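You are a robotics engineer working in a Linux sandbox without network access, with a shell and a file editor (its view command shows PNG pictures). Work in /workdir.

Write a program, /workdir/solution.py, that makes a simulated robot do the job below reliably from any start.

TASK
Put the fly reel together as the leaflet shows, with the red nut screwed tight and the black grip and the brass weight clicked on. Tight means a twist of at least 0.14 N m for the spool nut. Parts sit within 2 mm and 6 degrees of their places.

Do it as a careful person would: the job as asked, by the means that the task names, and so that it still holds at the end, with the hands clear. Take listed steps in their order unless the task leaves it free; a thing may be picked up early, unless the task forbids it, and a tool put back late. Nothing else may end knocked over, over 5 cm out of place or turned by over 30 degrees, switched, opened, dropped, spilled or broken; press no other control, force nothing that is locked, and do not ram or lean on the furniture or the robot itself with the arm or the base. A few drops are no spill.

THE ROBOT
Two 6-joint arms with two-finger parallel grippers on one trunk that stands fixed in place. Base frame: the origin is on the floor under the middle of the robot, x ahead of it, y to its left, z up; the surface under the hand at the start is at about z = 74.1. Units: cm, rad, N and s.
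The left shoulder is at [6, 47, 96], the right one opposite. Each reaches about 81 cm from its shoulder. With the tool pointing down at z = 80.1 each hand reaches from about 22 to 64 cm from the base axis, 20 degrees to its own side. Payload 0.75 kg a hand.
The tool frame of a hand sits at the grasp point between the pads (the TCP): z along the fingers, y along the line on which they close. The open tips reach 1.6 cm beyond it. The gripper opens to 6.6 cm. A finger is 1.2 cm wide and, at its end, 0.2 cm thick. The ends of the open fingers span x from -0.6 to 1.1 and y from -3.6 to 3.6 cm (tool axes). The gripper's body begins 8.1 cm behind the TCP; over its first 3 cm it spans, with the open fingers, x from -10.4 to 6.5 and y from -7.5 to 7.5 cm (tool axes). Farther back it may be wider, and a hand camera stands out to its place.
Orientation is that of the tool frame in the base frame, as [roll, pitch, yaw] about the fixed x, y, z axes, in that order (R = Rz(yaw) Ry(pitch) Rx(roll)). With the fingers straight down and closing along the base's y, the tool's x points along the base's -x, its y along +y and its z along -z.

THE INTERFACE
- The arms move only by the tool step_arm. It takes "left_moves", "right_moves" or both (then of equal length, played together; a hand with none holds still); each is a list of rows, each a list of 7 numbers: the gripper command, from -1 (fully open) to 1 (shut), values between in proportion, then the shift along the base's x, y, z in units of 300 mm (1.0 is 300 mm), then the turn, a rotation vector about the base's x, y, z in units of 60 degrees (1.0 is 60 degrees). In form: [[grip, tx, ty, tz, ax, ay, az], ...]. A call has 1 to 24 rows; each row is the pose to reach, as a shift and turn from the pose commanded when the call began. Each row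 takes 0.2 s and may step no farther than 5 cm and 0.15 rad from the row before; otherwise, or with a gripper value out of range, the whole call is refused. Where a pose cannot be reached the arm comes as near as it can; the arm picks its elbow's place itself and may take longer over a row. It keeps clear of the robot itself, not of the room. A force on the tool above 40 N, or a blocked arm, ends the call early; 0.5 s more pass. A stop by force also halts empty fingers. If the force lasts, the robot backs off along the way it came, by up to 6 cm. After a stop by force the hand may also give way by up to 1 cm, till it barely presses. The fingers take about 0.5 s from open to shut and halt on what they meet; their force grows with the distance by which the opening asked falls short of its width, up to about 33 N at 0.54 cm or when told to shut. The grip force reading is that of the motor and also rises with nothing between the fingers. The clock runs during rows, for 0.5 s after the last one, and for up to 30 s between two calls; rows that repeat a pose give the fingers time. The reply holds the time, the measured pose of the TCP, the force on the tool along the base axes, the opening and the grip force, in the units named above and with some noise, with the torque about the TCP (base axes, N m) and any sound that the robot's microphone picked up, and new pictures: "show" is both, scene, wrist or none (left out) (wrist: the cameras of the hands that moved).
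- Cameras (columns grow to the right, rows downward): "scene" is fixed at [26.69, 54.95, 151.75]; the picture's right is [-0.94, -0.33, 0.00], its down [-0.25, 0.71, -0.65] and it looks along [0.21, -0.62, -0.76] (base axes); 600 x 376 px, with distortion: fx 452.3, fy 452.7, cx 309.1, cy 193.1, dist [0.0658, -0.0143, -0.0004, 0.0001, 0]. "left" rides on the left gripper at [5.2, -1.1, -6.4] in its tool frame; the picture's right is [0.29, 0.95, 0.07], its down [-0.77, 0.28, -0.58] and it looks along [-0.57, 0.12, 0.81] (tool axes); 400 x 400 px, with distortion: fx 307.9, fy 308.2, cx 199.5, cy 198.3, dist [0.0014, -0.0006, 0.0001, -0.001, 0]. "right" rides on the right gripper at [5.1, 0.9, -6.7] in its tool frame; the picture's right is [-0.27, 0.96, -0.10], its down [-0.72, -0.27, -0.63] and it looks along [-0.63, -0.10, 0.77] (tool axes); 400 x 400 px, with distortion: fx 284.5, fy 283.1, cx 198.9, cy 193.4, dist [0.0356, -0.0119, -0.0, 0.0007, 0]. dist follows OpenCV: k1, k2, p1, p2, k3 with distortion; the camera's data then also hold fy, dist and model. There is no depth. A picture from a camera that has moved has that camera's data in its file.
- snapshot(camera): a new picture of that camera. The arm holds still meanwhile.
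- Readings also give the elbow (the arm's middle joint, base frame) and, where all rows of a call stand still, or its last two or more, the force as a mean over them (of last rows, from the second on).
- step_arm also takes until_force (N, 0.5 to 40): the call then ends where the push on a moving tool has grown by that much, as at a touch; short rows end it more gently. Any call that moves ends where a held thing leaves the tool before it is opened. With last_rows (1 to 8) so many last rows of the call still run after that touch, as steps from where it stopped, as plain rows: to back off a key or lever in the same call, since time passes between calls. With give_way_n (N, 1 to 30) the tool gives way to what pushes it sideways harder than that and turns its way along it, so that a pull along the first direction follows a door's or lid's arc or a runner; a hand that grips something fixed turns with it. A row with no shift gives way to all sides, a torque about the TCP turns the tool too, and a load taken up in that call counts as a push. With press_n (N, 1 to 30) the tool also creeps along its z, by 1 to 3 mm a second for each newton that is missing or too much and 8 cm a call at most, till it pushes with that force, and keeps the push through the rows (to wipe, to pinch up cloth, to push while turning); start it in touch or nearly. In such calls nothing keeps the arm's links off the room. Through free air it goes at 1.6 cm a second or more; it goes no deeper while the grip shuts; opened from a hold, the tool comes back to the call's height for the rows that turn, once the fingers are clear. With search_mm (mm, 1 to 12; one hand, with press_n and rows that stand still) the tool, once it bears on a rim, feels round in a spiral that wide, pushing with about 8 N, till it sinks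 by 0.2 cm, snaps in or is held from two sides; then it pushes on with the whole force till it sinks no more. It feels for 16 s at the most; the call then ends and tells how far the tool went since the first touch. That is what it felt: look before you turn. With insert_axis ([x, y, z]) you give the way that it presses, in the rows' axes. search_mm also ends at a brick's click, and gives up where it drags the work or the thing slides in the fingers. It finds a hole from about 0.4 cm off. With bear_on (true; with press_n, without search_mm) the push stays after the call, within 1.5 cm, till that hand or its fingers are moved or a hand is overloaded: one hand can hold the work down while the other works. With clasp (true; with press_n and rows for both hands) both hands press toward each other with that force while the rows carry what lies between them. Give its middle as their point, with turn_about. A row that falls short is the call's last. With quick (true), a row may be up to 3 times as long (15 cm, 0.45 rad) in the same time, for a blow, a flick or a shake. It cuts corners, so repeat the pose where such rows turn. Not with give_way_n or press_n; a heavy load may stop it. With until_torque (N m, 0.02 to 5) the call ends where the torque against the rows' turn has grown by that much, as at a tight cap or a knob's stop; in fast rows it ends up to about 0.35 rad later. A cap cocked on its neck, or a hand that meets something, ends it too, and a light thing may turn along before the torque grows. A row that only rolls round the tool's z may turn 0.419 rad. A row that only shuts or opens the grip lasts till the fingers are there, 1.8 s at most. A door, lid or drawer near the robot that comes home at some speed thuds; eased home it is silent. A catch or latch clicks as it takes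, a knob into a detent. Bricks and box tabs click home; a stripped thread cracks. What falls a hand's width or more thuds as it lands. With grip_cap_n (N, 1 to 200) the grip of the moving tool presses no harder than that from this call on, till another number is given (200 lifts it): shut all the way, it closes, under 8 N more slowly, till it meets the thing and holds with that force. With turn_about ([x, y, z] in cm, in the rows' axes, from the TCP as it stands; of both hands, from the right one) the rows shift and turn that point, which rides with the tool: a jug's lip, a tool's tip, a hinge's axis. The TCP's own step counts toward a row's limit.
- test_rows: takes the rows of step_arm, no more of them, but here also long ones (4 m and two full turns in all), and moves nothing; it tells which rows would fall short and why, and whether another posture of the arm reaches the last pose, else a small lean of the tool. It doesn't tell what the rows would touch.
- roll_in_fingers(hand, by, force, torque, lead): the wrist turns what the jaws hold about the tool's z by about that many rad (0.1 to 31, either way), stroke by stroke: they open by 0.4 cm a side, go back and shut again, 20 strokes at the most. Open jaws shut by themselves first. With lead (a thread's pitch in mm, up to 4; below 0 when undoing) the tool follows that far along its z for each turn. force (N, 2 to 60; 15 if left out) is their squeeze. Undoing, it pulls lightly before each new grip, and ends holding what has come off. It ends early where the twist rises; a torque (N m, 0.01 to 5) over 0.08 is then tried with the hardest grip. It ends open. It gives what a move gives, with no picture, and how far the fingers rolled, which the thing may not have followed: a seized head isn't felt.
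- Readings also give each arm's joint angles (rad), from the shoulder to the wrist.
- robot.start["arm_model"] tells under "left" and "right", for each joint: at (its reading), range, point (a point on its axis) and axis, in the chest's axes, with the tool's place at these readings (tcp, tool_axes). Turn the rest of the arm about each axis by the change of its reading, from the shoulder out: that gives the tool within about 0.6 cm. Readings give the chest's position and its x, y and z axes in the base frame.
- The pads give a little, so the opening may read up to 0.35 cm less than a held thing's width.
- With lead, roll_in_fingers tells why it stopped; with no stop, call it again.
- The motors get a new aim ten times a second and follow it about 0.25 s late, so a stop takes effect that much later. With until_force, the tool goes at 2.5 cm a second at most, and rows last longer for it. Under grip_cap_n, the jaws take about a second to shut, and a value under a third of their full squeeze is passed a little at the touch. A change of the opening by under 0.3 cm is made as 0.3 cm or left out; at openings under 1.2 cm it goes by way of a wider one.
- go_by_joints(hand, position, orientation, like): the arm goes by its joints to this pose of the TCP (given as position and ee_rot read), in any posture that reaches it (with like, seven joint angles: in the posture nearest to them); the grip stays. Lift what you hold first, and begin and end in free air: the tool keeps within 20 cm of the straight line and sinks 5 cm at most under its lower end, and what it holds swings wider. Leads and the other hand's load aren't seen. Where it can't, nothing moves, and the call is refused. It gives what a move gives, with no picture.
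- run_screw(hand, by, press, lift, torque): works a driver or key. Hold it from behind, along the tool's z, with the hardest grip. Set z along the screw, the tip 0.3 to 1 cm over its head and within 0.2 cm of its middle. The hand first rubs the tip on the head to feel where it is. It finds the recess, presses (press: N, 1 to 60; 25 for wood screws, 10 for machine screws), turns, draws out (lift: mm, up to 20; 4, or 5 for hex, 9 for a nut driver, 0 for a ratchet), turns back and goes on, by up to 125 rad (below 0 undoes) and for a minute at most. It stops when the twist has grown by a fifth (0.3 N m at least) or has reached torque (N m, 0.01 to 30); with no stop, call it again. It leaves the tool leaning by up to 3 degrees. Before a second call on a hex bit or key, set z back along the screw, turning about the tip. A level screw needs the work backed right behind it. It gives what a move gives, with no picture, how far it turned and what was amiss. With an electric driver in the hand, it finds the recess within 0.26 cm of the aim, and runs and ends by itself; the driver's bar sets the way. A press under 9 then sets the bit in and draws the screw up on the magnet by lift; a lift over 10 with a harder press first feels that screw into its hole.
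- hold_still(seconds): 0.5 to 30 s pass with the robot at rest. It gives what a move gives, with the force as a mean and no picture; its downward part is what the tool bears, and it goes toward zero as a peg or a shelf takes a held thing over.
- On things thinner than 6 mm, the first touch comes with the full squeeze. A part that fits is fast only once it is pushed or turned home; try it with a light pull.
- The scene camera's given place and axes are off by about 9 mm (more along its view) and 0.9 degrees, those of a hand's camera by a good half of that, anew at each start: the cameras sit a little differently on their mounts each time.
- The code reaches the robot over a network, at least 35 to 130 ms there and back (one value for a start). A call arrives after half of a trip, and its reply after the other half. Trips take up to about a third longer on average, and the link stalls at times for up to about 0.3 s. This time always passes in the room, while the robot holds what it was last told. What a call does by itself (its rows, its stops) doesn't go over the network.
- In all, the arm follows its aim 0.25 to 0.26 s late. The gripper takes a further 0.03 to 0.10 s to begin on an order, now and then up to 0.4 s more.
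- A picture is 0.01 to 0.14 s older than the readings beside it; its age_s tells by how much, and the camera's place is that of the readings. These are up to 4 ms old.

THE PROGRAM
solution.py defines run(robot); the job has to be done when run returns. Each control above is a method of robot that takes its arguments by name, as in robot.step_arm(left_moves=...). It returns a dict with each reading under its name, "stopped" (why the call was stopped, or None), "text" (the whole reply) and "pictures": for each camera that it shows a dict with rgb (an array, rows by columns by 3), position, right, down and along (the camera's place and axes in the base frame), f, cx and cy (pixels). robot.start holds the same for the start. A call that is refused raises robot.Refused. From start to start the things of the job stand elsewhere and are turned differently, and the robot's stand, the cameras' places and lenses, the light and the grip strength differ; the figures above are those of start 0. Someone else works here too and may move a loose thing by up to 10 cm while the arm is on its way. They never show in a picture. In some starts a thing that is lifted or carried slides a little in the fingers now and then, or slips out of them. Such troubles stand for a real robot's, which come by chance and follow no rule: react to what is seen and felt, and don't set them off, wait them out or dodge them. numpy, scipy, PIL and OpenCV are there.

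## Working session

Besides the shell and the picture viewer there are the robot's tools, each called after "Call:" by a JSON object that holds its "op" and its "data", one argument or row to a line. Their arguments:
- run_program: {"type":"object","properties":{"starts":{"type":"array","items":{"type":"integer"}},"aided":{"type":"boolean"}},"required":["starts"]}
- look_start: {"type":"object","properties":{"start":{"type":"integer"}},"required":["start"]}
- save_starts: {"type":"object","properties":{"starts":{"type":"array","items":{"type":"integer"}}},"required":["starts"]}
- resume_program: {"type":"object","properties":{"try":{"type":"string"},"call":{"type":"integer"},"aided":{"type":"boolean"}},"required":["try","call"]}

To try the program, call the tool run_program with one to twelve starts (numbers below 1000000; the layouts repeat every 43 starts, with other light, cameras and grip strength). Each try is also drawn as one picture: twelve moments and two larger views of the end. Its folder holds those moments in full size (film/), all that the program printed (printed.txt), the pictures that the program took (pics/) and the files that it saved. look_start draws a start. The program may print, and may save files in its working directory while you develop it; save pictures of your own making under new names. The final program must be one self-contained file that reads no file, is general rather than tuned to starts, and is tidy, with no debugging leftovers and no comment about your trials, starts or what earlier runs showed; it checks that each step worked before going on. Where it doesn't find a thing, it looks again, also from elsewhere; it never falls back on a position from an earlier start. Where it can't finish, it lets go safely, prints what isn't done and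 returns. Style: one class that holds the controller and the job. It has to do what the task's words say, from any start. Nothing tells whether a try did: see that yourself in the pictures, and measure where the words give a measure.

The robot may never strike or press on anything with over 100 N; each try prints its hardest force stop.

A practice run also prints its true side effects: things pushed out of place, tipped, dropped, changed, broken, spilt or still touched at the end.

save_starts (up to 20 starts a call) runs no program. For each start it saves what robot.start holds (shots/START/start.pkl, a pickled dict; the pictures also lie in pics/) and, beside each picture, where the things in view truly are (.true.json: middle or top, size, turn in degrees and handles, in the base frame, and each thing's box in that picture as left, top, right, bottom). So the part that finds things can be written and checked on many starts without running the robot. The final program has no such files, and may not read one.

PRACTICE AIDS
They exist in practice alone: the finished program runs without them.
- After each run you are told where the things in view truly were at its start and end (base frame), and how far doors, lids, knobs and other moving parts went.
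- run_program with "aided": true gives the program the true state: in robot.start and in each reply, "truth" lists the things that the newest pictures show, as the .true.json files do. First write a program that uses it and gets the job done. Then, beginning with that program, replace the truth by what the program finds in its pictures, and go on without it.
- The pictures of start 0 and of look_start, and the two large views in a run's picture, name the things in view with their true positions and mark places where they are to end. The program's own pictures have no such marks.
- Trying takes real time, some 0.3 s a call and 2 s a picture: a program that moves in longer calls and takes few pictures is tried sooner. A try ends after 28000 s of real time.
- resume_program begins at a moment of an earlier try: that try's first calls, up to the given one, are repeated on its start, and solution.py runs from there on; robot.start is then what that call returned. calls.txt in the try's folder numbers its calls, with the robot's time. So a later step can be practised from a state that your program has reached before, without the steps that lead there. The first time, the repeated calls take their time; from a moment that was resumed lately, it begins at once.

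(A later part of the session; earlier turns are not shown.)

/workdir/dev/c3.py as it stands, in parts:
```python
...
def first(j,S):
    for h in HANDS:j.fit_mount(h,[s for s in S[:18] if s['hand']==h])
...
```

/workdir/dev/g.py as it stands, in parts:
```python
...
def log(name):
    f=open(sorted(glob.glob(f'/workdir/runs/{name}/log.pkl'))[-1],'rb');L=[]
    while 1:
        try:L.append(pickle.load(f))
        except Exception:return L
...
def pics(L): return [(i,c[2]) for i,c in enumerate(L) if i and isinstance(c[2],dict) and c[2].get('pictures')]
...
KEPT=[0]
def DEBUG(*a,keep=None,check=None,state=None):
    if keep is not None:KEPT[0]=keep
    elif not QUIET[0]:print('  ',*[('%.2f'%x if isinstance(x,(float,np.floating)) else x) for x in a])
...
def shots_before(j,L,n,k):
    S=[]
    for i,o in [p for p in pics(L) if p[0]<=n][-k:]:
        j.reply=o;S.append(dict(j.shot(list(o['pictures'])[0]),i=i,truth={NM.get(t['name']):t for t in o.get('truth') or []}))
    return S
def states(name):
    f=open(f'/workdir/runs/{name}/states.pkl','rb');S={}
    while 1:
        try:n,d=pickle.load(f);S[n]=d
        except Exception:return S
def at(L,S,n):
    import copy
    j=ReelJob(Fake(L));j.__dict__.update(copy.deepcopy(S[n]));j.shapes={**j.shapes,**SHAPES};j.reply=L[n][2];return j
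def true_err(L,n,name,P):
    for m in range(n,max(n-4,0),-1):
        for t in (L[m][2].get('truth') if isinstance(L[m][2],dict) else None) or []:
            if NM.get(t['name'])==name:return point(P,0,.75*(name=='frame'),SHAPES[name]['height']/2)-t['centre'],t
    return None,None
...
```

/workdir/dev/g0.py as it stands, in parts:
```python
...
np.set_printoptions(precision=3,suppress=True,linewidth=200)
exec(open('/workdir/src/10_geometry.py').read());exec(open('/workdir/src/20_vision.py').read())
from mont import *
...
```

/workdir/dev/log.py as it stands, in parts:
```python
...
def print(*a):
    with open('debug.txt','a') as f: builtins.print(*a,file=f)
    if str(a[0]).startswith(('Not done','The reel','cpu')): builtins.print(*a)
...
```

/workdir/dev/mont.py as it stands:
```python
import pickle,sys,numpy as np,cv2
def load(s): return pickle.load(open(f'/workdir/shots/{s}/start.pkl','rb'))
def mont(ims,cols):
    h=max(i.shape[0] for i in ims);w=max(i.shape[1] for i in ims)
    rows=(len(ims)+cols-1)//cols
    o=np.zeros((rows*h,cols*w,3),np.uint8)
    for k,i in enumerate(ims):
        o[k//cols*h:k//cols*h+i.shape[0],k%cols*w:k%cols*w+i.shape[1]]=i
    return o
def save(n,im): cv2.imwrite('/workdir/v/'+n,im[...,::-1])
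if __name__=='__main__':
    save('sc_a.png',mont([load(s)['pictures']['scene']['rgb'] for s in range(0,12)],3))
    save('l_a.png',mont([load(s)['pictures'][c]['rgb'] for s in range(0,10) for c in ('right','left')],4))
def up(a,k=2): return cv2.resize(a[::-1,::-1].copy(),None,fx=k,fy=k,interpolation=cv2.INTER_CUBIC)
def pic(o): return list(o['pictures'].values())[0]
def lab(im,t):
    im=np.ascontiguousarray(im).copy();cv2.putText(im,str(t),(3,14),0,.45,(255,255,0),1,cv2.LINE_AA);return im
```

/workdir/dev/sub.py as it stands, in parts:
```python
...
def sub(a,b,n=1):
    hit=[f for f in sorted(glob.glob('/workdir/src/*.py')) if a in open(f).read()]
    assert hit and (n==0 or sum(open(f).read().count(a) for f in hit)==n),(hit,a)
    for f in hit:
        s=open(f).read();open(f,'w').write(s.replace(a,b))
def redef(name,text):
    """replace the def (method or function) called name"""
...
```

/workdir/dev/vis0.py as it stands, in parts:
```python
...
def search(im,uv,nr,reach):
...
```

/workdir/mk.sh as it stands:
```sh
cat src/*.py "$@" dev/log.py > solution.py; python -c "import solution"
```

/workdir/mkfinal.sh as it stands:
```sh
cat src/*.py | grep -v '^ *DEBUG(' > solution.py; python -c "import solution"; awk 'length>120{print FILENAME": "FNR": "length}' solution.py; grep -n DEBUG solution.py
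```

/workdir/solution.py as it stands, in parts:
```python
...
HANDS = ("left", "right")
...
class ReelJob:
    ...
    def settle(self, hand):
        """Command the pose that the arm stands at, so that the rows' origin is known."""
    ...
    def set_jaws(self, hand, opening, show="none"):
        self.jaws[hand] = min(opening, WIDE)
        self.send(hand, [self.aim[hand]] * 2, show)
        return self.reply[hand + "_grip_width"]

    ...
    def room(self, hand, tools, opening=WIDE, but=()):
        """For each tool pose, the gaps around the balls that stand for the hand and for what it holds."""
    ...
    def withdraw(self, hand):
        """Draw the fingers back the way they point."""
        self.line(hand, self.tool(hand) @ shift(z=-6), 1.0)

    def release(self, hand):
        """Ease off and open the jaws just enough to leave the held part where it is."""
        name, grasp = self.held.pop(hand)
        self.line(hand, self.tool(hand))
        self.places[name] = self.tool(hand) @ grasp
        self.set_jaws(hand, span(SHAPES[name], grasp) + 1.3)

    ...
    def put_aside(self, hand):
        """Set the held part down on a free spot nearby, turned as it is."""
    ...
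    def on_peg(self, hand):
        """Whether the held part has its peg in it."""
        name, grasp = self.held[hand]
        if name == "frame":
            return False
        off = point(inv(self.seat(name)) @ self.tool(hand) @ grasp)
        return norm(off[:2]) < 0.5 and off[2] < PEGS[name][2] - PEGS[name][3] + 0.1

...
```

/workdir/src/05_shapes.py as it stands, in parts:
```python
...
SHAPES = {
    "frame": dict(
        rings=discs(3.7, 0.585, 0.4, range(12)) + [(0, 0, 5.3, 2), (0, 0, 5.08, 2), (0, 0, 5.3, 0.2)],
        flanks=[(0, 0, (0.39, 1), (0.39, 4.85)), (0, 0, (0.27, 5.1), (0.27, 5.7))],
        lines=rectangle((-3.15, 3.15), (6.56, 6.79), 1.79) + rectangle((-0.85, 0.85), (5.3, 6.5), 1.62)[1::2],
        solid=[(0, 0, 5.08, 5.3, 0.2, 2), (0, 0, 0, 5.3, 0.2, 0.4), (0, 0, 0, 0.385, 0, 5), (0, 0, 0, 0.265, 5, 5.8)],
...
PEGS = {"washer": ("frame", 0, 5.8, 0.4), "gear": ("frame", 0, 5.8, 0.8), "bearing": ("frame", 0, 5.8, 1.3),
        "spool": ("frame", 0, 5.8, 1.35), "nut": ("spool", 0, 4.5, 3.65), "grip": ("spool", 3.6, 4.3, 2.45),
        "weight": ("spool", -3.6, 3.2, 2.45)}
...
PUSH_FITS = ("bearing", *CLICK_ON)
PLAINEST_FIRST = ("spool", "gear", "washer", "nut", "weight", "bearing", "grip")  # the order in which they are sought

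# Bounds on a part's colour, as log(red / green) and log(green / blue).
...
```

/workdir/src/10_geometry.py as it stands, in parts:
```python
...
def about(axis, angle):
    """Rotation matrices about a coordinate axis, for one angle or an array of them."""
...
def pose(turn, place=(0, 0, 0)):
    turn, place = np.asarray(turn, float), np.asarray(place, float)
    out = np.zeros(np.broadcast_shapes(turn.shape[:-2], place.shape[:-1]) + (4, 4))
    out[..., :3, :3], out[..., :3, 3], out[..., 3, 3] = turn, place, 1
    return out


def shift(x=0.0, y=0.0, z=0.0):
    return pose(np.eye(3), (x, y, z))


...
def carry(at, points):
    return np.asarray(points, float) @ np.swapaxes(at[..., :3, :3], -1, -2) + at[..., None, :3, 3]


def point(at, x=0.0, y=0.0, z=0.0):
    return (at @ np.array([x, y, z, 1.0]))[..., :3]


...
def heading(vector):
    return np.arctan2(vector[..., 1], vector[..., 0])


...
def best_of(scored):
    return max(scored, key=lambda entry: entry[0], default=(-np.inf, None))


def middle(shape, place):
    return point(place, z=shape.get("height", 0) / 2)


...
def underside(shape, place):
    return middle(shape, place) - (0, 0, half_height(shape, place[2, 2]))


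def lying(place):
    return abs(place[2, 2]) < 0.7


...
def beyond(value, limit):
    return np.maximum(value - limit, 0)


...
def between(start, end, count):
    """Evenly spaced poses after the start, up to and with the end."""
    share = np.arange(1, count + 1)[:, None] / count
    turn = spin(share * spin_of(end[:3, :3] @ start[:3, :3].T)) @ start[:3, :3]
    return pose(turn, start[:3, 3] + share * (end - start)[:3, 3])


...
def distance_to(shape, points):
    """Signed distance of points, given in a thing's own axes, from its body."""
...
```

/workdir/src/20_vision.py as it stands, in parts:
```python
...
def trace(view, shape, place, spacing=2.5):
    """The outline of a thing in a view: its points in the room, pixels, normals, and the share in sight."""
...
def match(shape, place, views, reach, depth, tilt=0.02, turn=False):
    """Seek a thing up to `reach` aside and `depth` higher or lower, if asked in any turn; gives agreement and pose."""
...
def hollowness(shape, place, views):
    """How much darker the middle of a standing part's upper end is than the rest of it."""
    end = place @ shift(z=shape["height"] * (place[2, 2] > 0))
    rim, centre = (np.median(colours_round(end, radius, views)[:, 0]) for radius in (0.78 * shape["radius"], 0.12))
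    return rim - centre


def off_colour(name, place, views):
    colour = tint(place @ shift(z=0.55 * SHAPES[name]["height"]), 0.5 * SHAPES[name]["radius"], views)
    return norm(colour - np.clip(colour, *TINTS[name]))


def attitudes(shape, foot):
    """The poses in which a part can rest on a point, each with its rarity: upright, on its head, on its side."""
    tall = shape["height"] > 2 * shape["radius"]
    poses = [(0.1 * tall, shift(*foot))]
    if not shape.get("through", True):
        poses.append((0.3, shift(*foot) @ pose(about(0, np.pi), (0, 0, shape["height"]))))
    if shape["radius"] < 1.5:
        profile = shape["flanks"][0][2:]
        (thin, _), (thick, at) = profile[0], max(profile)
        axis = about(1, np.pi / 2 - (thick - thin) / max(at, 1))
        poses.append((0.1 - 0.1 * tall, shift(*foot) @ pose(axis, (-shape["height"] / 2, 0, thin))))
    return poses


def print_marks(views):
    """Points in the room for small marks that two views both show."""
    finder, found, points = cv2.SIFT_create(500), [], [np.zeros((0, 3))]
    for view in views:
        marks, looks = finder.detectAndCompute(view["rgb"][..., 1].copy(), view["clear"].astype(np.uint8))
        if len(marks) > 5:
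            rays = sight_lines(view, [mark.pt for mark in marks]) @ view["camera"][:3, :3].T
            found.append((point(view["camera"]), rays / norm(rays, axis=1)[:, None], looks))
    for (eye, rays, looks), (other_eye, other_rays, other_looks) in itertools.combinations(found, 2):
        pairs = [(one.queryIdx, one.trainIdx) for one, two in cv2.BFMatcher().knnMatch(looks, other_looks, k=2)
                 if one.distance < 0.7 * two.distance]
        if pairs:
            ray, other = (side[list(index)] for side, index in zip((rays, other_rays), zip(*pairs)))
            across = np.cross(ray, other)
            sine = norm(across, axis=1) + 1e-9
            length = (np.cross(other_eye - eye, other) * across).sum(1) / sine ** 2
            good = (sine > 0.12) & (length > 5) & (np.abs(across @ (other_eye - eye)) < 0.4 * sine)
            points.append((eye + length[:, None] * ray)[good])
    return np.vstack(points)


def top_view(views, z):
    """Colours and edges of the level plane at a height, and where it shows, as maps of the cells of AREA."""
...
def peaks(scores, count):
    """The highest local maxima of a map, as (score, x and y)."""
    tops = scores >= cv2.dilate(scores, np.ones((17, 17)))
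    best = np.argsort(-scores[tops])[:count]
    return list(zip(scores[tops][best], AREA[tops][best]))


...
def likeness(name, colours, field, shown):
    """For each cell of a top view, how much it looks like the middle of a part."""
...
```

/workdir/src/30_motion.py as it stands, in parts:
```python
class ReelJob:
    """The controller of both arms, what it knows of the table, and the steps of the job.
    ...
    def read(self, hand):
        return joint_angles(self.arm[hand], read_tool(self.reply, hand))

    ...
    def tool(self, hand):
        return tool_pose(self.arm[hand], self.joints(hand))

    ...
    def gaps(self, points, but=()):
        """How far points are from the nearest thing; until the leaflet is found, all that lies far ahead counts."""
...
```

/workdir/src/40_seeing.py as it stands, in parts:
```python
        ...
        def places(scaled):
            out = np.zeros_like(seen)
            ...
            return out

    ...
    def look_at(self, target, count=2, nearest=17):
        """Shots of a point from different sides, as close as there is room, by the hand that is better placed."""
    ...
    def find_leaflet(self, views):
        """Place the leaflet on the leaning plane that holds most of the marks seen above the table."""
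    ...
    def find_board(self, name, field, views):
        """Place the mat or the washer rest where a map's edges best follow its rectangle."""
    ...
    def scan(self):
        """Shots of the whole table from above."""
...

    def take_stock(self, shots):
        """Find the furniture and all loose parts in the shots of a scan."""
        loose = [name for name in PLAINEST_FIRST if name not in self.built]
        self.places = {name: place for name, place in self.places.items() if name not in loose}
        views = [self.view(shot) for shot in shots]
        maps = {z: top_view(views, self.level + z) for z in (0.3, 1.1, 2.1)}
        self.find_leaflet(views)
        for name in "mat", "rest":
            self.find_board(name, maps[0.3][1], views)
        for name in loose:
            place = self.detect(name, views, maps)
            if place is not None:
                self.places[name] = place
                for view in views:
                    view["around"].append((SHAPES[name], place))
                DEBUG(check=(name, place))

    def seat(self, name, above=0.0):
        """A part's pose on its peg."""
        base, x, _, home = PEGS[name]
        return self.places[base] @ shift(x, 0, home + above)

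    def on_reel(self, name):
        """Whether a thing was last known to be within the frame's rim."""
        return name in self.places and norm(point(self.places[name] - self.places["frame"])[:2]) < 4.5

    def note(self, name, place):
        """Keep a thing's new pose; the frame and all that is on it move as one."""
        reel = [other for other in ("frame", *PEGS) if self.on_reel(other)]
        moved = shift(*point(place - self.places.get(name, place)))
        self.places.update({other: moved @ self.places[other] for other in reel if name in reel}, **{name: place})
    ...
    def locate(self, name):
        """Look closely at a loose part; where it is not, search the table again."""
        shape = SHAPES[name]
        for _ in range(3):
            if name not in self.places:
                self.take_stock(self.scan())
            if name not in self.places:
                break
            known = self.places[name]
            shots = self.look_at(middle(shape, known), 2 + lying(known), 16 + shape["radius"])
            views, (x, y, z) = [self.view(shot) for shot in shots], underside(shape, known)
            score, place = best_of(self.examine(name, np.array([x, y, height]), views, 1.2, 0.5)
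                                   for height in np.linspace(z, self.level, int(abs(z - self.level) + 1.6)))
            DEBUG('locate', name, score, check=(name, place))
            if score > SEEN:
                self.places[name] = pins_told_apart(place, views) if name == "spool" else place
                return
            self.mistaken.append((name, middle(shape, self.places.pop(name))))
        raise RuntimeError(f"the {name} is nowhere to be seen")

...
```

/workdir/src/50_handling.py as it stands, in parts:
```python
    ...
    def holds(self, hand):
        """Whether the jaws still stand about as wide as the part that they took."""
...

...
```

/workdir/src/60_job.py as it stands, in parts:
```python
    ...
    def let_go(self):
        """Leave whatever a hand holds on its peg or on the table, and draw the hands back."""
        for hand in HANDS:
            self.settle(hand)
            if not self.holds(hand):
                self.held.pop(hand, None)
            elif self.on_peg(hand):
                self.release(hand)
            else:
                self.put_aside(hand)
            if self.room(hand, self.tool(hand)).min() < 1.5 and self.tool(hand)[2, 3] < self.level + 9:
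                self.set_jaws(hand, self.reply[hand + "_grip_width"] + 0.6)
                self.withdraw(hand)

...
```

```bash
cd /workdir/dev && python - <<'E'
from g import *
ims=[]
for R,cs in ('031_start19',(137,138,139,141)),('031_start9',(119,120,121,123)):
    L=log(R)
    for i,o in pics(L):
        if i in cs:ims.append(lab(pic(o)['rgb'],i))
save('s.png',mont(ims,4))
E
cat m0.py m2.py h1.py
```

```text
from g import *
D={}
for d in sorted(glob.glob('/workdir/runs/0[23]*/log.pkl')):
    R=d.split('/')[-2];s=int(R.split('start')[1])
    if R<'024':continue
    f=open(d,'rb');L=[]
    try:
        for i in range(26):L.append(pickle.load(f))
    except Exception:continue
    if 'scan' not in L[5][3]:continue
    D[s]=[c for i,c in enumerate(L) if i==0 or 'scan' in c[3]]
pickle.dump(D,open('/workdir/dev/scans.pkl','wb'));print(sorted(D))
from g import *
D=pickle.load(open('scans.pkl','rb'));rng=np.random.default_rng(int(sys.argv[1]))
for s in sorted(D)[int(sys.argv[1])::2]:
    L=D[s];j=ReelJob(Fake(L));out=[]
    for h in HANDS:
        shots=[]
        for i,o in pics(L):
            if h in o['pictures']:j.reply=o;shots.append(j.shot(h))
        M0=j.mount[h];j.fit_mount(h,shots);M=j.mount[h];e=[]
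        for k in range(3):
            j.mount[h]=M@shift(*rng.uniform(-1,1,3)*(1.3,1.3,2.3));j.fit_mount(h,shots);e.append(norm(point(j.mount[h]-M)))
        out.append('%s %.2f'%(point(inv(M0)@M),max(e)))
    print(s,*out)
from g import *
H={}
for d in sorted(glob.glob('/workdir/runs/0*/states.pkl')):
    R=d.split('/')[-2];L=log(R);S=states(R)
    for c in checks(R):
        if c['what']==['locate'] and c['name'] in('weight','nut','grip') and not lying(c['place']):
            n=c['n'];e,t=true_err(L,n,c['name'],c['place'])
            if e is None or norm(e)>2 or n not in S:continue
            j=at(L,S,n);V=[j.view(s) for s in shots_before(j,L,n,2)]
            H.setdefault((c['name'],t['tilt']>90),[]).append(hollowness(SHAPES[c['name']],c['place'],V))
for k,v in H.items():v=np.sort(v);print(k,len(v),v[:3],np.median(v),v[-6:])
```

View /workdir/v/s.png

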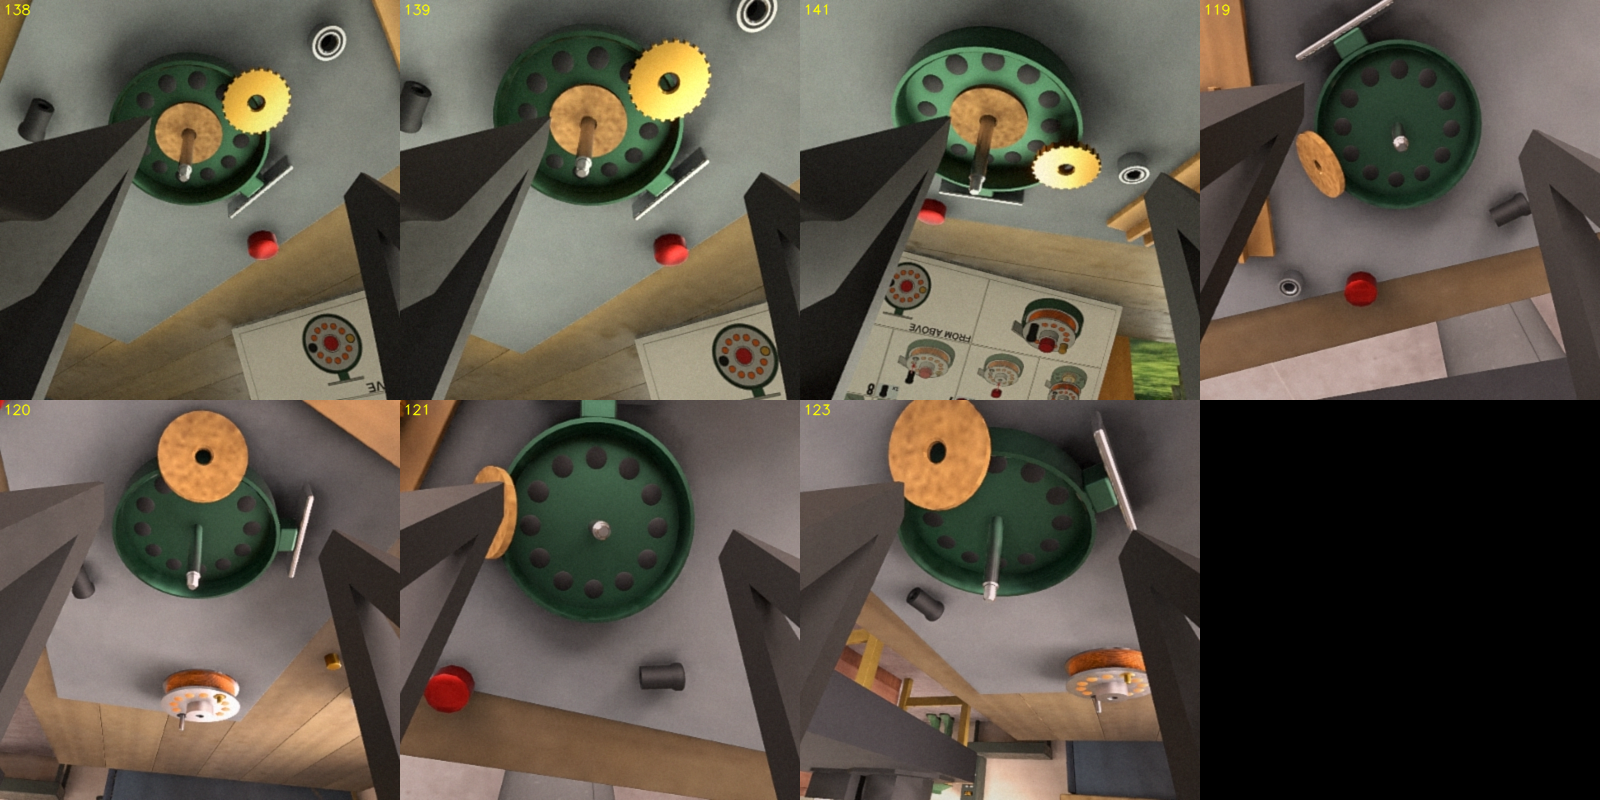

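```bash
cd /workdir && sed -n 1,135p src/10_geometry.py; cat dev/sub.py; cat dev/log.py
```

```text
# ---------------------------------------------------------------- poses and arm kinematics

def spin(vector):
    return Rotation.from_rotvec(np.asarray(vector, float)).as_matrix()


def spin_of(matrix):
    return Rotation.from_matrix(matrix).as_rotvec()


def about(axis, angle):
    """Rotation matrices about a coordinate axis, for one angle or an array of them."""
    angle = np.asarray(angle, float)
    i, j = (axis + 1) % 3, (axis + 2) % 3
    out = np.zeros(angle.shape + (3, 3))
    out[..., axis, axis] = 1
    out[..., i, i] = out[..., j, j] = np.cos(angle)
    out[..., j, i] = np.sin(angle)
    out[..., i, j] = -np.sin(angle)
    return out


def pose(turn, place=(0, 0, 0)):
    turn, place = np.asarray(turn, float), np.asarray(place, float)
    out = np.zeros(np.broadcast_shapes(turn.shape[:-2], place.shape[:-1]) + (4, 4))
    out[..., :3, :3], out[..., :3, 3], out[..., 3, 3] = turn, place, 1
    return out


def shift(x=0.0, y=0.0, z=0.0):
    return pose(np.eye(3), (x, y, z))


def nudge(six):
    return pose(cv2.Rodrigues(np.array(six[3:], float))[0], six[:3])


def carry(at, points):
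    return np.asarray(points, float) @ np.swapaxes(at[..., :3, :3], -1, -2) + at[..., None, :3, 3]


def point(at, x=0.0, y=0.0, z=0.0):
    return (at @ np.array([x, y, z, 1.0]))[..., :3]


def wrap(angle):
    return (angle + np.pi) % (2 * np.pi) - np.pi


def heading(vector):
    return np.arctan2(vector[..., 1], vector[..., 0])


def hand_turn(yaw, lean):
    """The tool's axes with level jaws; a positive lean puts the fingers ahead and the camera low."""
    return about(2, yaw) @ about(1, np.pi - np.asarray(lean, float))


def grid(*axes):
    return np.stack(np.meshgrid(*axes, indexing="ij"), -1).reshape(-1, len(axes)).astype(float)


def spread(reach, step):
    return np.linspace(-reach, reach, 2 * int(np.ceil(reach / step)) + 1)


def best_of(scored):
    return max(scored, key=lambda entry: entry[0], default=(-np.inf, None))


def middle(shape, place):
    return point(place, z=shape.get("height", 0) / 2)


def half_height(shape, upright):
    """How high a resting part's middle lies, given the vertical share of its axis."""
    return shape["height"] / 2 if abs(upright) > 0.7 else shape["width"] / 2


def underside(shape, place):
    return middle(shape, place) - (0, 0, half_height(shape, place[2, 2]))


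def lying(place):
    return abs(place[2, 2]) < 0.7


def span(shape, grasp):
    """How wide the jaws stand on a part that has a pose in the tool's axes: across it, or from end to end."""
    return shape["height"] - 0.05 if abs(grasp[1, 2]) > 0.7 else shape["width"]


def turned(place, turn, centre):
    """A pose after a rotation about a point in the room."""
    return pose(turn, centre) @ shift(*-centre) @ place


def aligned(place, axis, towards, centre):
    """A pose after the small rotation about a point that brings an axis into another direction."""
    return turned(place, spin(np.cross(axis, towards)), centre)


def beyond(value, limit):
    return np.maximum(value - limit, 0)


def read_arm(start, hand):
    """Shoulder and link sizes from the robot's own description of the arm."""
    model = start["arm_model"][hand]
    joints = np.array(model["point"])
    upper = joints[3] - joints[1]
    ahead = np.cross(model["axis"][1], (0, 0, 1))
    return {"shoulder": joints[1] + start["chest position"], "upper": norm(upper),
            "crook": np.arctan2(upper @ ahead, upper[2]) - model["at"][1],
            "fore": norm(joints[5] - joints[3]), "hand": norm(model["tcp"] - joints[5]),
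            "range": np.array(model["range"])[[0, 1, 3, 4, 5, 6]]}


def tool_pose(arm, q):
    q = np.moveaxis(np.asarray(q, float), -1, 0)
    waist = about(2, q[0])
    fore = waist @ about(1, q[1] + q[2])
    tool = fore @ about(2, q[3]) @ about(1, q[4]) @ about(2, q[5])
    upper = waist @ about(1, q[1] + arm["crook"])
    reach = arm["upper"] * upper[..., 2] + arm["fore"] * fore[..., 2] + arm["hand"] * tool[..., 2]
    return pose(tool, arm["shoulder"] + reach)


def joint_angles(arm, tool):
    """Joint angles for tool poses, with the elbow up and the wrist bent down; NaN beyond reach."""
    wrist = tool[..., :3, 3] - arm["hand"] * tool[..., :3, 2] - arm["shoulder"]
    upper, fore, stretch = arm["upper"], arm["fore"], norm(wrist, axis=-1)
    with np.errstate(invalid="ignore"):
        elbow = np.arccos((stretch ** 2 - upper ** 2 - fore ** 2) / (2 * upper * fore))
    rise = np.arctan2(fore * np.sin(elbow), upper + fore * np.cos(elbow))
import glob
def sub(a,b,n=1):
    hit=[f for f in sorted(glob.glob('/workdir/src/*.py')) if a in open(f).read()]
    assert hit and (n==0 or sum(open(f).read().count(a) for f in hit)==n),(hit,a)
    for f in hit:
        s=open(f).read();open(f,'w').write(s.replace(a,b))
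def redef(name,text):
    """replace the def (method or function) called name"""
    import re
    for f in sorted(glob.glob('/workdir/src/*.py')):
        s=open(f).read();m=re.search(r'^( *)def %s\('%name,s,re.M)
        if m:
            e=re.compile(r'\n\n+(?= {0,%d}\S)|\n*\Z'%len(m[1])).search(s,m.end())
            open(f,'w').write(s[:m.start()]+text.strip('\n')+s[e.start():]);return
    raise KeyError(name)


# ---- DEV ONLY
import pickle, time, traceback
np.set_printoptions(precision=2, suppress=True, linewidth=200)
import builtins
def print(*a):
    with open('debug.txt','a') as f: builtins.print(*a,file=f)
    if str(a[0]).startswith(('Not done','The reel','cpu')): builtins.print(*a)
class Tap:
    def __init__(s, robot):
        s.r = robot; s.Refused = robot.Refused; s.start = robot.start; s.f = open('log.pkl', 'wb'); s.g = open('checks.pkl', 'wb'); s.n = 0; s.T = {}; s.h = open('states.pkl', 'wb'); s.job = None
        s.keep('start', {}, robot.start)
    def keep(s, name, k, o):
        if isinstance(o, dict):
            for t in o.get('truth') or []: s.T[t['name']] = dict(t, n=s.n)
            o = {a: b for a, b in o.items() if a not in ('left', 'right', 'scene')}
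        st = [f.name for f in traceback.extract_stack()[:-2] if f.filename.endswith('solution.py')]
        pickle.dump((name, k, o, st), s.f); s.f.flush()
    def __getattr__(s, name):
        def call(**k):
            s.n += 1
            try: o = getattr(s.r, name)(**k)
            except s.Refused as e:
                print('REFUSED', s.n, name, e); s.keep(name, k, str(e)); raise
            s.keep(name, k, o)
            if o.get('pictures') and s.job: pickle.dump((s.n, {a: b for a, b in s.job.__dict__.items() if a not in ('robot', 'reply', 'sightings')}), s.h); s.h.flush()
            x = [l for l in o['text'].split('\n') if not l.startswith(('left_', 'right_', 'chest', 'time_s', 'left joints', 'right joints', 'stops so far'))]
            if x and name != 'test_rows': print('   #', s.n, x)
            return o
        return call
NM={'frame':'reel frame','washer':'cork washer','gear':'click gear','bearing':'ball bearing','spool':'line spool','nut':'spool nut','grip':'crank grip','weight':'counterweight'}
TAP=[None]
def DEBUG(*a, keep=None, check=None, state=None):
    tap=TAP[0]
    if keep is not None: return
    a=list(a)
    if state is not None:
        d={k:v for k,v in state.__dict__.items() if k not in('robot','reply','sightings')}
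        pickle.dump(d,open('state_%d.pkl'%tap.n,'wb')); a+=['t',state.reply.get('time_s'),'cpu',time.process_time()]
    if check is not None and check[1] is not None:
        n,P=check;t=tap.T.get(NM[n]);c=point(P,0,.75*(n=='frame'),SHAPES[n]['height']/2)
        pickle.dump(('check',dict(n=tap.n,what=a[:1],name=n,place=P),None,[]),tap.g);tap.g.flush()
        if t: a+=['| TRUE'+'?'*(tap.n-t['n']>3),n,c-t['centre'],'tilt %.0f/%d'%(np.degrees(np.arccos(np.clip(P[2,2],-1,1))),t['tilt'])]+['dyaw %.0f'%np.degrees(wrap(heading(P[:,0])-np.radians(t['yaw'])))]*(n in('frame','spool'))
        else: a+=['| at',n,c,'tilt %.0f'%np.degrees(np.arccos(np.clip(P[2,2],-1,1)))]
    print(tap.n,*[('%.2f'%x if isinstance(x,(float,np.floating)) else np.array(x) if isinstance(x,list) and x and not isinstance(x[0],list) else x) for x in a])
GO = [ReelJob.run]
def run(robot):
    t = time.process_time(); tap = TAP[0] = Tap(robot); tap.job = ReelJob(tap); GO[0](tap.job); print('cpu %.0f calls %d' % (time.process_time() - t, tap.n))
```

```bash
cd /workdir && cp -r src old/src_ctx9 && cd dev && python - <<'E'
from sub import *
sub('''            if not self.holds(hand):
                self.held.pop(hand, None)
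''','''            if not self.holds(hand):
                self.held.pop(hand, None)
                self.places.setdefault("frame", shift(*point(self.tool(hand))[:2], self.level))
''')
E
grep -n 'setdefault' -B6 -A8 ../src/60_job.py
```

```text
101-    def let_go(self):
102-        """Leave whatever a hand holds on its peg or on the table, and draw the hands back."""
103-        for hand in HANDS:
104-            self.settle(hand)
105-            if not self.holds(hand):
106-                self.held.pop(hand, None)
107:                self.places.setdefault("frame", shift(*point(self.tool(hand))[:2], self.level))
108-            elif self.on_peg(hand):
109-                self.release(hand)
110-            else:
111-                self.put_aside(hand)
112-            if self.room(hand, self.tool(hand)).min() < 1.5 and self.tool(hand)[2, 3] < self.level + 9:
113-                self.set_jaws(hand, self.reply[hand + "_grip_width"] + 0.6)
114-                self.withdraw(hand)
115-
```

```bash
cd /workdir/dev && python - <<'E'
from sub import *
redef('let_go','''
    def let_go(self):
        """Leave whatever a hand holds on its peg or on the table, and draw the hands back."""
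        for hand in HANDS:
            self.settle(hand)
            if self.holds(hand) and self.on_peg(hand):
                self.release(hand)
            elif self.holds(hand):
                self.put_aside(hand)
            elif hand in self.held:  # it has slipped out, and is sought below the hand first
                name, grasp = self.held.pop(hand)
                self.places[name] = shift(*point(self.tool(hand) @ grasp)[:2], self.level)
            if self.room(hand, self.tool(hand)).min() < 1.5 and self.tool(hand)[2, 3] < self.level + 9:
                self.set_jaws(hand, self.reply[hand + "_grip_width"] + 0.6)
                self.withdraw(hand)
''')
E
cd .. && sh mkfinal.sh; wc -l solution.py
```

```text
1640 solution.py
```

Call:
{"op": "run_program", "data": {
  "starts": [1001,1012,1023]
}}

```text
start 1001: the program ran to its end; ended at 1195 s after 610 calls; force stops 0; side effects: none; picture: runs/032_start1001/film.png
truly, at the start (base frame, cm): reel frame middle [44.9, -16.5, 76.3], turned -78.0 degrees; cork washer middle [33.1, 3.8, 75.1], turned -115.0 degrees; click gear middle [39.7, 4.2, 75.1], turned 81.0 degrees; ball bearing middle [44.5, 17.1, 73.7], turned 71.0 degrees; line spool middle [54.9, -33.5, 75.5], turned 88.0 degrees; spool nut middle [35.1, -16.9, 74.1], turned 147.0 degrees; crank grip middle [31.2, -13.5, 74.2], turned 1.0 degrees; counterweight middle [46.7, -42.0, 74.0], turned -178.0 degrees; washer rest middle [39.7, 4.2, 74.1], turned 92.0 degrees; rubber work mat middle [43.7, -16.8, 73.2], turned -78.0 degrees
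truly, at the end (base frame, cm): reel frame middle [39.0, -8.1, 76.3], turned -81.0 degrees; line spool middle [38.2, -8.2, 76.9], turned -82.0 degrees; spool nut middle [38.3, -8.2, 79.1], turned 53.0 degrees; crank grip middle [38.7, -11.8, 78.6], turned 164.0 degrees; counterweight middle [37.7, -4.7, 77.8], turned -145.0 degrees; rubber work mat middle [43.7, -16.8, 73.2], turned -78.0 degrees
The reel is put together.

start 1012: the program ran to its end; ended at 976 s after 480 calls; force stops 0; side effects: none; picture: runs/032_start1012/film.png
truly, at the start (base frame, cm): reel frame middle [40.1, -12.9, 78.1], turned -100.0 degrees; cork washer middle [48.0, 2.1, 76.8], turned 81.0 degrees; click gear middle [42.0, 4.1, 76.9], turned -128.0 degrees; ball bearing middle [45.5, 11.3, 75.7], turned 166.0 degrees; line spool middle [38.0, -39.8, 77.2], turned -24.0 degrees; spool nut middle [27.7, -16.0, 75.8], turned 160.0 degrees; crank grip middle [25.7, -25.2, 76.0], turned 96.0 degrees; counterweight middle [26.4, -36.4, 75.7], turned -8.0 degrees; washer rest middle [42.0, 4.6, 75.9], turned -112.0 degrees; rubber work mat middle [38.9, -12.6, 75.0], turned -100.0 degrees; fly reel leaflet middle [65.3, -26.3, 88.1], turned -92.0 degrees
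truly, at the end (base frame, cm): reel frame middle [39.9, -14.5, 78.1], turned -118.0 degrees; cork washer middle [39.3, -14.2, 75.7], turned 49.0 degrees; click gear middle [39.3, -14.1, 76.2], turned -146.0 degrees; ball bearing middle [39.3, -14.2, 77.0], turned 150.0 degrees; line spool middle [39.3, -14.2, 78.6], turned -117.0 degrees; spool nut middle [39.3, -14.1, 80.9], turned 66.0 degrees; crank grip middle [37.6, -17.3, 80.4], turned 101.0 degrees; counterweight middle [40.9, -11.0, 79.5], turned -7.0 degrees; fly reel leaflet middle [65.3, -26.3, 88.1], turned -92.0 degrees; rubber work mat middle [38.9, -12.6, 75.0], turned -100.0 degrees; washer rest middle [42.0, 4.3, 75.9], turned -112.0 degrees
The reel is put together.

start 1023: the program ran to its end; ended at 1054 s after 546 calls; force stops 0; side effects: none; picture: runs/032_start1023/film.png
truly, at the start (base frame, cm): reel frame middle [44.4, -6.4, 76.8], turned -87.0 degrees; cork washer middle [34.1, 11.9, 75.6], turned -98.0 degrees; click gear middle [40.6, 11.6, 75.6], turned -87.0 degrees; ball bearing middle [45.6, 17.9, 74.5], turned -47.0 degrees; line spool middle [39.6, -31.1, 76.0], turned 39.0 degrees; spool nut middle [48.7, -31.3, 74.6], turned 162.0 degrees; crank grip middle [54.6, 1.3, 74.7], turned 63.0 degrees; counterweight middle [54.4, -5.9, 74.5], turned 26.0 degrees; washer rest middle [40.1, 11.6, 74.6], turned 88.0 degrees; rubber work mat middle [43.2, -6.5, 73.7], turned -87.0 degrees; fly reel leaflet middle [71.4, -2.4, 86.8], turned -82.0 degrees
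truly, at the end (base frame, cm): reel frame middle [37.2, -4.8, 76.8], turned -111.0 degrees; ball bearing middle [36.5, -4.5, 75.8], turned -70.0 degrees; line spool middle [36.5, -4.5, 77.3], turned -110.0 degrees; spool nut middle [36.5, -4.5, 79.6], turned -49.0 degrees; crank grip middle [35.3, -7.8, 79.0], turned -119.0 degrees; counterweight middle [37.8, -1.1, 78.2], turned 125.0 degrees; washer rest middle [40.1, 11.7, 74.6], turned 88.0 degrees; rubber work mat middle [43.2, -6.5, 73.7], turned -87.0 degrees
The reel is put together.
```

```bash
cd /workdir/dev && cat > d1.py <<'E'
import glob,re,numpy as np
np.set_printoptions(precision=2,suppress=True,linewidth=200)
M={}
for f in sorted(glob.glob('/workdir/runs/0[23]*/debug.txt')):
    R=f.split('/')[-2]
    if R<'026':continue
    ls=open(f).read().split('\n');seen=set()
    for a,b in zip(ls,ls[1:]):
        m=re.match(r'(\d+) (\w+) (\[\[.*\]\])$',a);t=re.search(r'TRUE\?? \w+ \[(.*?)\]',b)
        if m and t:
            c=eval(m[3]);e=np.linalg.norm([float(x) for x in t[1].split()][:2])
            M.setdefault((m[2],e<2),[]).append((c[0][0]+c[0][1],R,m[1],m[2] not in seen));seen.add(m[2])
for k in sorted(M):
    v=sorted(M[k]);s=np.array([x[0] for x in v]);print(k,len(v),np.percentile(s,[0,5,25,50,75,95,100]),[(round(x[0],2),x[1],x[2]) for x in v if x[3]] if not k[1] else '')
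E
python d1.py
```

```text
('bearing', np.False_) 3 [0.66 0.67 0.72 0.79 0.88 0.94 0.96] []
('bearing', np.True_) 89 [0.79 0.88 1.12 1.31 1.4  1.51 1.54] 
('gear', np.False_) 15 [0.4  0.41 0.46 0.5  0.54 0.59 0.61] []
('gear', np.True_) 68 [0.69 1.26 1.42 1.52 1.57 1.65 1.68] 
('grip', np.False_) 47 [0.34 0.35 0.4  0.46 0.55 0.61 1.27] [(0.53, '031_start25', '67'), (1.27, '030_start39', '68')]
('grip', np.True_) 93 [0.73 1.01 1.19 1.35 1.48 1.68 1.72] 
('nut', np.True_) 101 [0.95 1.24 1.34 1.39 1.46 1.54 1.59] 
('spool', np.True_) 96 [1.21 1.36 1.48 1.54 1.58 1.63 1.65] 
('washer', np.False_) 15 [0.4  0.41 0.43 0.47 0.48 0.6  0.64] []
('washer', np.True_) 52 [0.88 1.12 1.25 1.32 1.42 1.47 1.62] 
('weight', np.False_) 13 [0.26 0.27 0.31 0.39 0.54 0.77 0.88] []
('weight', np.True_) 145 [0.73 1.04 1.23 1.34 1.43 1.52 1.58] 
```

```bash
cd /workdir/dev && python - <<'E'
from sub import *
redef('examine','''
    def attitudes(self, shape, foot):
        """The poses in which a part can rest at a point, each with its rarity and the play in its tilt."""
        radius, height, out = shape["radius"], shape["height"], (foot - point(self.places["frame"]))[:2]
        tall = height > 2 * radius
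        poses = [(0.1 * tall, 0.02, shift(*foot))]
        if not shape.get("through", True):  # on its head
            poses.append((0.3, 0.02, shift(*foot) @ pose(about(0, np.pi), (0, 0, height))))
        if radius < 1.5:  # on its side
            profile = shape["flanks"][0][2:]
            (thin, _), (thick, at) = profile[0], max(profile)
            axis = about(1, np.pi / 2 - (thick - thin) / max(at, 1))
            poses.append((0.1 - 0.1 * tall, 0.02, shift(*foot) @ pose(axis, (-height / 2, 0, thin))))
        elif abs(norm(out) - 5.2) < radius:  # propped on the frame's rim
            for tilt in -0.8, -0.4, 0.25, 0.55, 0.85:
                centre = *foot[:2], self.level + 0.2 + radius * abs(np.sin(tilt))
                poses.append((0.05, 0.2, pose(about(2, heading(out)) @ about(1, tilt), centre)))
        return poses

    def examine(self, name, foot, views, reach, depth):
        """Try a part in each attitude near a point, in the best views of it; gives agreement and pose."""
        def poorness(view):
            ray = point(view["camera"]) - foot
            return ray @ ray / ray[2]

        shape, fits, views = SHAPES[name], [], sorted(views, key=poorness)
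        views = list(itertools.islice((view for view in views if trace(view, shape, shift(*foot))[3] > 0.6), 4))
        for rarity, play, guess in self.attitudes(shape, foot) if views else ():
            score, place = match(shape, guess, views, reach, depth, play, turn=True)
            if not shape.get("through", True) and not lying(place):  # only on its head does it show its dark bore
                score -= place[2, 2] * np.clip(hollowness(shape, place, views) - 0.25, 0, 0.3)
            score -= 0.4 * beyond(self.level - 0.5, underside(shape, place)[2])
            fits.append((score - rarity - off_colour(name, place, views) - 0.12 / len(views) ** 2, place))
        return best_of(fits)
''')
s=open('/workdir/src/20_vision.py').read()
a=s.index('def attitudes(');b=s.index('def print_marks(')
open('/workdir/src/20_vision.py','w').write(s[:a]+s[b:])
redef('detect','''
    def odd_on_table(self, name, spot):
        """How much speaks against a loose part at a spot: it is close to other things, or far off the mat."""
        column = np.c_[[spot] * 2, self.level + np.array([0.1, 1.4])]
        near = carry(self.places["mat"], SHAPES["mat"]["lines"])[..., 0].min()
        odds = 0.5 * beyond(2, self.gaps(column, but=("mat", "rest", "trunk")).min())
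        odds += min(0.05 * beyond(near + 1, spot[0]), 0.3) + 0.5 * beyond(18, spot[0])
        if name == "grip":  # the trough between the rest's rails is as dark as the grip
            odds += beyond(0.4, distance_to(SHAPES["rest"], carry(inv(self.places["rest"]), column))[1])
        return odds + 0.1 * beyond(np.abs(spot), (68, 44)).sum()

    def odd_on_reel(self, name, spot):
        """How much speaks against a part that has fallen on the reel: the spot is far from it, or a peg is there."""
        spindle, *pegs = (norm(point(self.seat(other))[:2] - spot) for other in PEGS if self.on_reel(PEGS[other][0]))
        return beyond(spindle, 8 + SHAPES[name]["radius"]) + (min(pegs) < 0.9)

    def detect(self, name, views, maps, oddness, reach):
        """Seek a part in top views, each keyed by the height that it rests at in that one; gives merit and pose."""
        spots = []
        for floor, layers in maps.items():
            for score, spot in peaks(likeness(name, *layers), 100):
                score -= 0.25 * sum(other == name and norm(wrong[:2] - spot) < 2 for other, wrong in self.mistaken)
                spots.append((score - oddness(name, spot), np.r_[spot, self.level + max(floor, 0)]))
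        spots.sort(key=lambda entry: -entry[0])
        fits = [(score, *self.examine(name, spot, views, reach, 0.4)) for score, spot in spots[:8]
                if score > spots[0][0] - 0.4 * reach]
        DEBUG(name, [np.r_[f[:2], middle(SHAPES[name], f[2]), f[2][2, 2]].round(2).tolist() for f in sorted(fits, key=lambda f: -f[0] - f[1])[:3] if f[2] is not None])
        DEBUG(keep=(spots, fits))
        return best_of((rough + fine, place) for rough, fine, place in fits)
''')
redef('take_stock','''
    def take_stock(self, shots):
        """Find the furniture and all loose parts in the shots of a scan; those plain to see claim their spots first."""
        loose = [name for name in TOPS if name not in self.built]
        self.places = {name: place for name, place in self.places.items() if name not in loose}
        views = [self.view(shot) for shot in shots]
        maps = {z: top_view(views, self.level + z) for z in (0.3, 1.1, 2.1)}
        self.find_leaflet(views)
        for name in "mat", "rest":
            self.find_board(name, maps[0.3][1], views)
        for needed in 1.05, -np.inf:
            for name in [name for name in loose if name not in self.places]:
                floors = {z - TOPS[name]: maps[z] for z in maps if -0.7 < z - TOPS[name] < 1.9}
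                merit, place = self.detect(name, views, floors, self.odd_on_table, 0.5)
                if merit > needed:
                    self.places[name] = place
                    for view in views:
                        view["around"].append((SHAPES[name], place))
                    DEBUG(check=(name, place))

    def search_reel(self, name):
        """Look for a part that has fallen into the reel, onto it or against it."""
        views = [self.view(shot) for shot in self.look_at(point(self.places["frame"]), 4, 26)]
        floors = (0, 3.75) if "spool" in self.built else (0.3, 1.2, 2)
        maps = {floor: top_view(views, self.level + floor + TOPS[name]) for floor in floors}
        place = self.detect(name, views, maps, self.odd_on_reel, 1.2)[1]
        if place is not None:
            self.places[name] = place
            DEBUG(check=(name, place))
''')
sub('''        """Look closely at a loose part; where it is not, search the table again."""
        shape = SHAPES[name]
        for _ in range(3):
            if name not in self.places:
                self.take_stock(self.scan())
            if name not in self.places:
                break
''','''        """Look closely at a loose part; where it is not, search the table again, and then the reel."""
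        shape = SHAPES[name]
        for looks in range(3):
            if looks == 2:
                self.search_reel(name)
            elif name not in self.places:
                self.take_stock(self.scan())
            if name not in self.places:
                continue
''')
sub('''PLAINEST_FIRST = ("spool", "gear", "washer", "nut", "weight", "bearing", "grip")  # the order in which they are sought
''','''# The loose parts in the order in which they are sought, each with the height at which it shows from above.
TOPS = {"spool": 2.4, "gear": 0.5, "washer": 0.4, "nut": 1.38, "weight": 1.2, "bearing": 1.2, "grip": 1.0}
''')
E
cat > s1.py <<'E'
from g import *
for R,name,n,k in ('031_start19','gear',141,5),('031_start9','washer',123,5),('031_start9','washer',198,5):
    L=log(R);S=states(R);j=at(L,S,n);sh=shots_before(j,L,n,k)[:4];j.places.pop(name,None)
    j.look_at=lambda *a:sh;t=time.time()
    j.search_reel(name);print(R,time.time()-t,true_err(L,n,name,j.places[name]),j.places[name][:3,2])
    print([np.r_[s,p].round(2).tolist() for s,p in KEPT[0][0][:8]])
E
python s1.py
```

```text
   gear [[0.76, 0.9, 40.55, 13.37, 76.55, 1.0], [0.51, 0.9, 40.55, 13.37, 76.56, 1.0], [0.29, 0.84, 40.6, 13.34, 76.38, 0.98]]
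  
031_start19 3.7536754608154297 (array([-0.25,  0.27, -0.05]), {'name': 'click gear', 'centre': [40.8, 13.1, 76.6], 'size': [3.7, 3.5, 0.5], 'yaw': -105.0, 'tilt': 0, 'foot_top_z': [76.4, 76.9]}) [-0.01  0.    1.  ]
[[0.76, 40.5, 13.38, 76.23], [0.51, 40.75, 13.38, 75.43], [0.3, 39.62, 9.25, 76.23], [0.29, 40.88, 13.5, 74.53], [0.23, 40.0, 17.12, 76.23], [0.21, 39.75, 5.5, 74.53], [0.2, 41.62, 9.75, 76.23], [0.2, 42.38, 9.38, 74.53]]
   washer [[0.39, 0.78, 38.87, 14.05, 76.21, 0.65], [0.32, 0.77, 38.87, 14.05, 76.21, 0.65], [0.24, 0.76, 38.87, 14.06, 76.23, 0.64]]
  
031_start9 7.49908709526062 (array([ 0.67, -0.45, -0.19]), {'name': 'cork washer', 'centre': [38.2, 14.5, 76.4], 'size': [4.6, 4.4, 0.4], 'yaw': -87.0, 'tilt': 50, 'foot_top_z': [74.4, 78.4]}) [-0.11  0.75  0.65]
[[0.39, 38.88, 14.12, 76.4], [0.32, 38.88, 13.75, 75.6], [0.24, 39.0, 13.62, 74.7], [0.15, 38.12, 15.0, 74.7], [0.13, 41.38, 15.38, 74.7], [0.13, 43.38, 15.0, 75.6], [0.11, 43.25, 15.0, 76.4], [0.11, 47.62, 13.62, 74.7]]
   washer [[0.16, 0.75, 38.86, 14.15, 76.22, 0.64], [0.16, 0.75, 38.86, 14.15, 76.23, 0.64], [0.18, 0.68, 45.08, 15.92, 75.94, 0.67]]
  
031_start9 5.18552303314209 (array([ 0.66, -0.35, -0.18]), {'name': 'cork washer', 'centre': [38.2, 14.5, 76.4], 'size': [4.6, 4.4, 0.4], 'yaw': -87.0, 'tilt': 50, 'foot_top_z': [74.4, 78.4]}) [-0.11  0.76  0.64]
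[[0.19, 45.88, 16.88, 76.4], [0.18, 43.25, 15.0, 74.7], [0.16, 38.25, 15.38, 75.6], [0.16, 38.88, 14.62, 76.4], [0.15, 39.0, 16.0, 74.7], [0.15, 41.38, 15.38, 74.7], [0.14, 50.12, 9.5, 74.7], [0.13, 48.0, 13.5, 74.7]]
```

```bash
cd /workdir/dev && cat > drop2.py <<'E'


# ---- DEV ONLY: open the jaws near the reel, to exercise the recovery code
_send, DROPPED = ReelJob.send, {}
def _dropping(self, hand, aims, show="none"):
    import traceback
    stack = [f.name for f in traceback.extract_stack()]
    if "rng" not in DROPPED:
        rng = DROPPED["rng"] = np.random.default_rng(int(1000 * abs(self.robot.start["pictures"]["left"]["f"])) + SEED)
        DROPPED["which"] = list(rng.choice(["washer", "gear", "bearing", "spool", "nut", "grip", "weight"], 2, replace=False)) + ["frame"] * (rng.random() < 0.4)
        print("TESTPLAN", DROPPED["which"])
    if hand in self.held and "travel" in stack and "let_go" not in stack:
        name, rng = self.held[hand][0], DROPPED["rng"]
        if name not in DROPPED and name in DROPPED["which"] and ("move" not in stack or name == "frame"):
            DROPPED[name] = True
            if name == "frame":
                aims = aims[:1 + len(aims) // 2]
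            else:
                d = rng.uniform(6.5, 9.5) if name == "spool" else rng.uniform(2.5, 6.5)
                fine = [(i, p) for i, (a, b) in enumerate(zip([self.aim[hand]] + aims, aims)) for p in between(a, b, 6)]
                i, p = min(fine, key=lambda e: abs(norm(point(e[1] - self.places["frame"])[:2]) - d))
                aims = aims[:i] + [p]
            _send(self, hand, aims)
            self.jaws[hand] = self.reply[hand + "_grip_width"] + 0.7
            _send(self, hand, [self.aim[hand]] * 2)
            self.jaws[hand] = 0
            _send(self, hand, [self.aim[hand]] * 2)
            print("TESTDROP", name, point(self.tool(hand)))
            raise RuntimeError("test drop")
    _send(self, hand, aims, show)
ReelJob.send = _dropping
SEED = 0
E
cd .. && sh mk.sh dev/drop2.py
```

```text
(no output)
```

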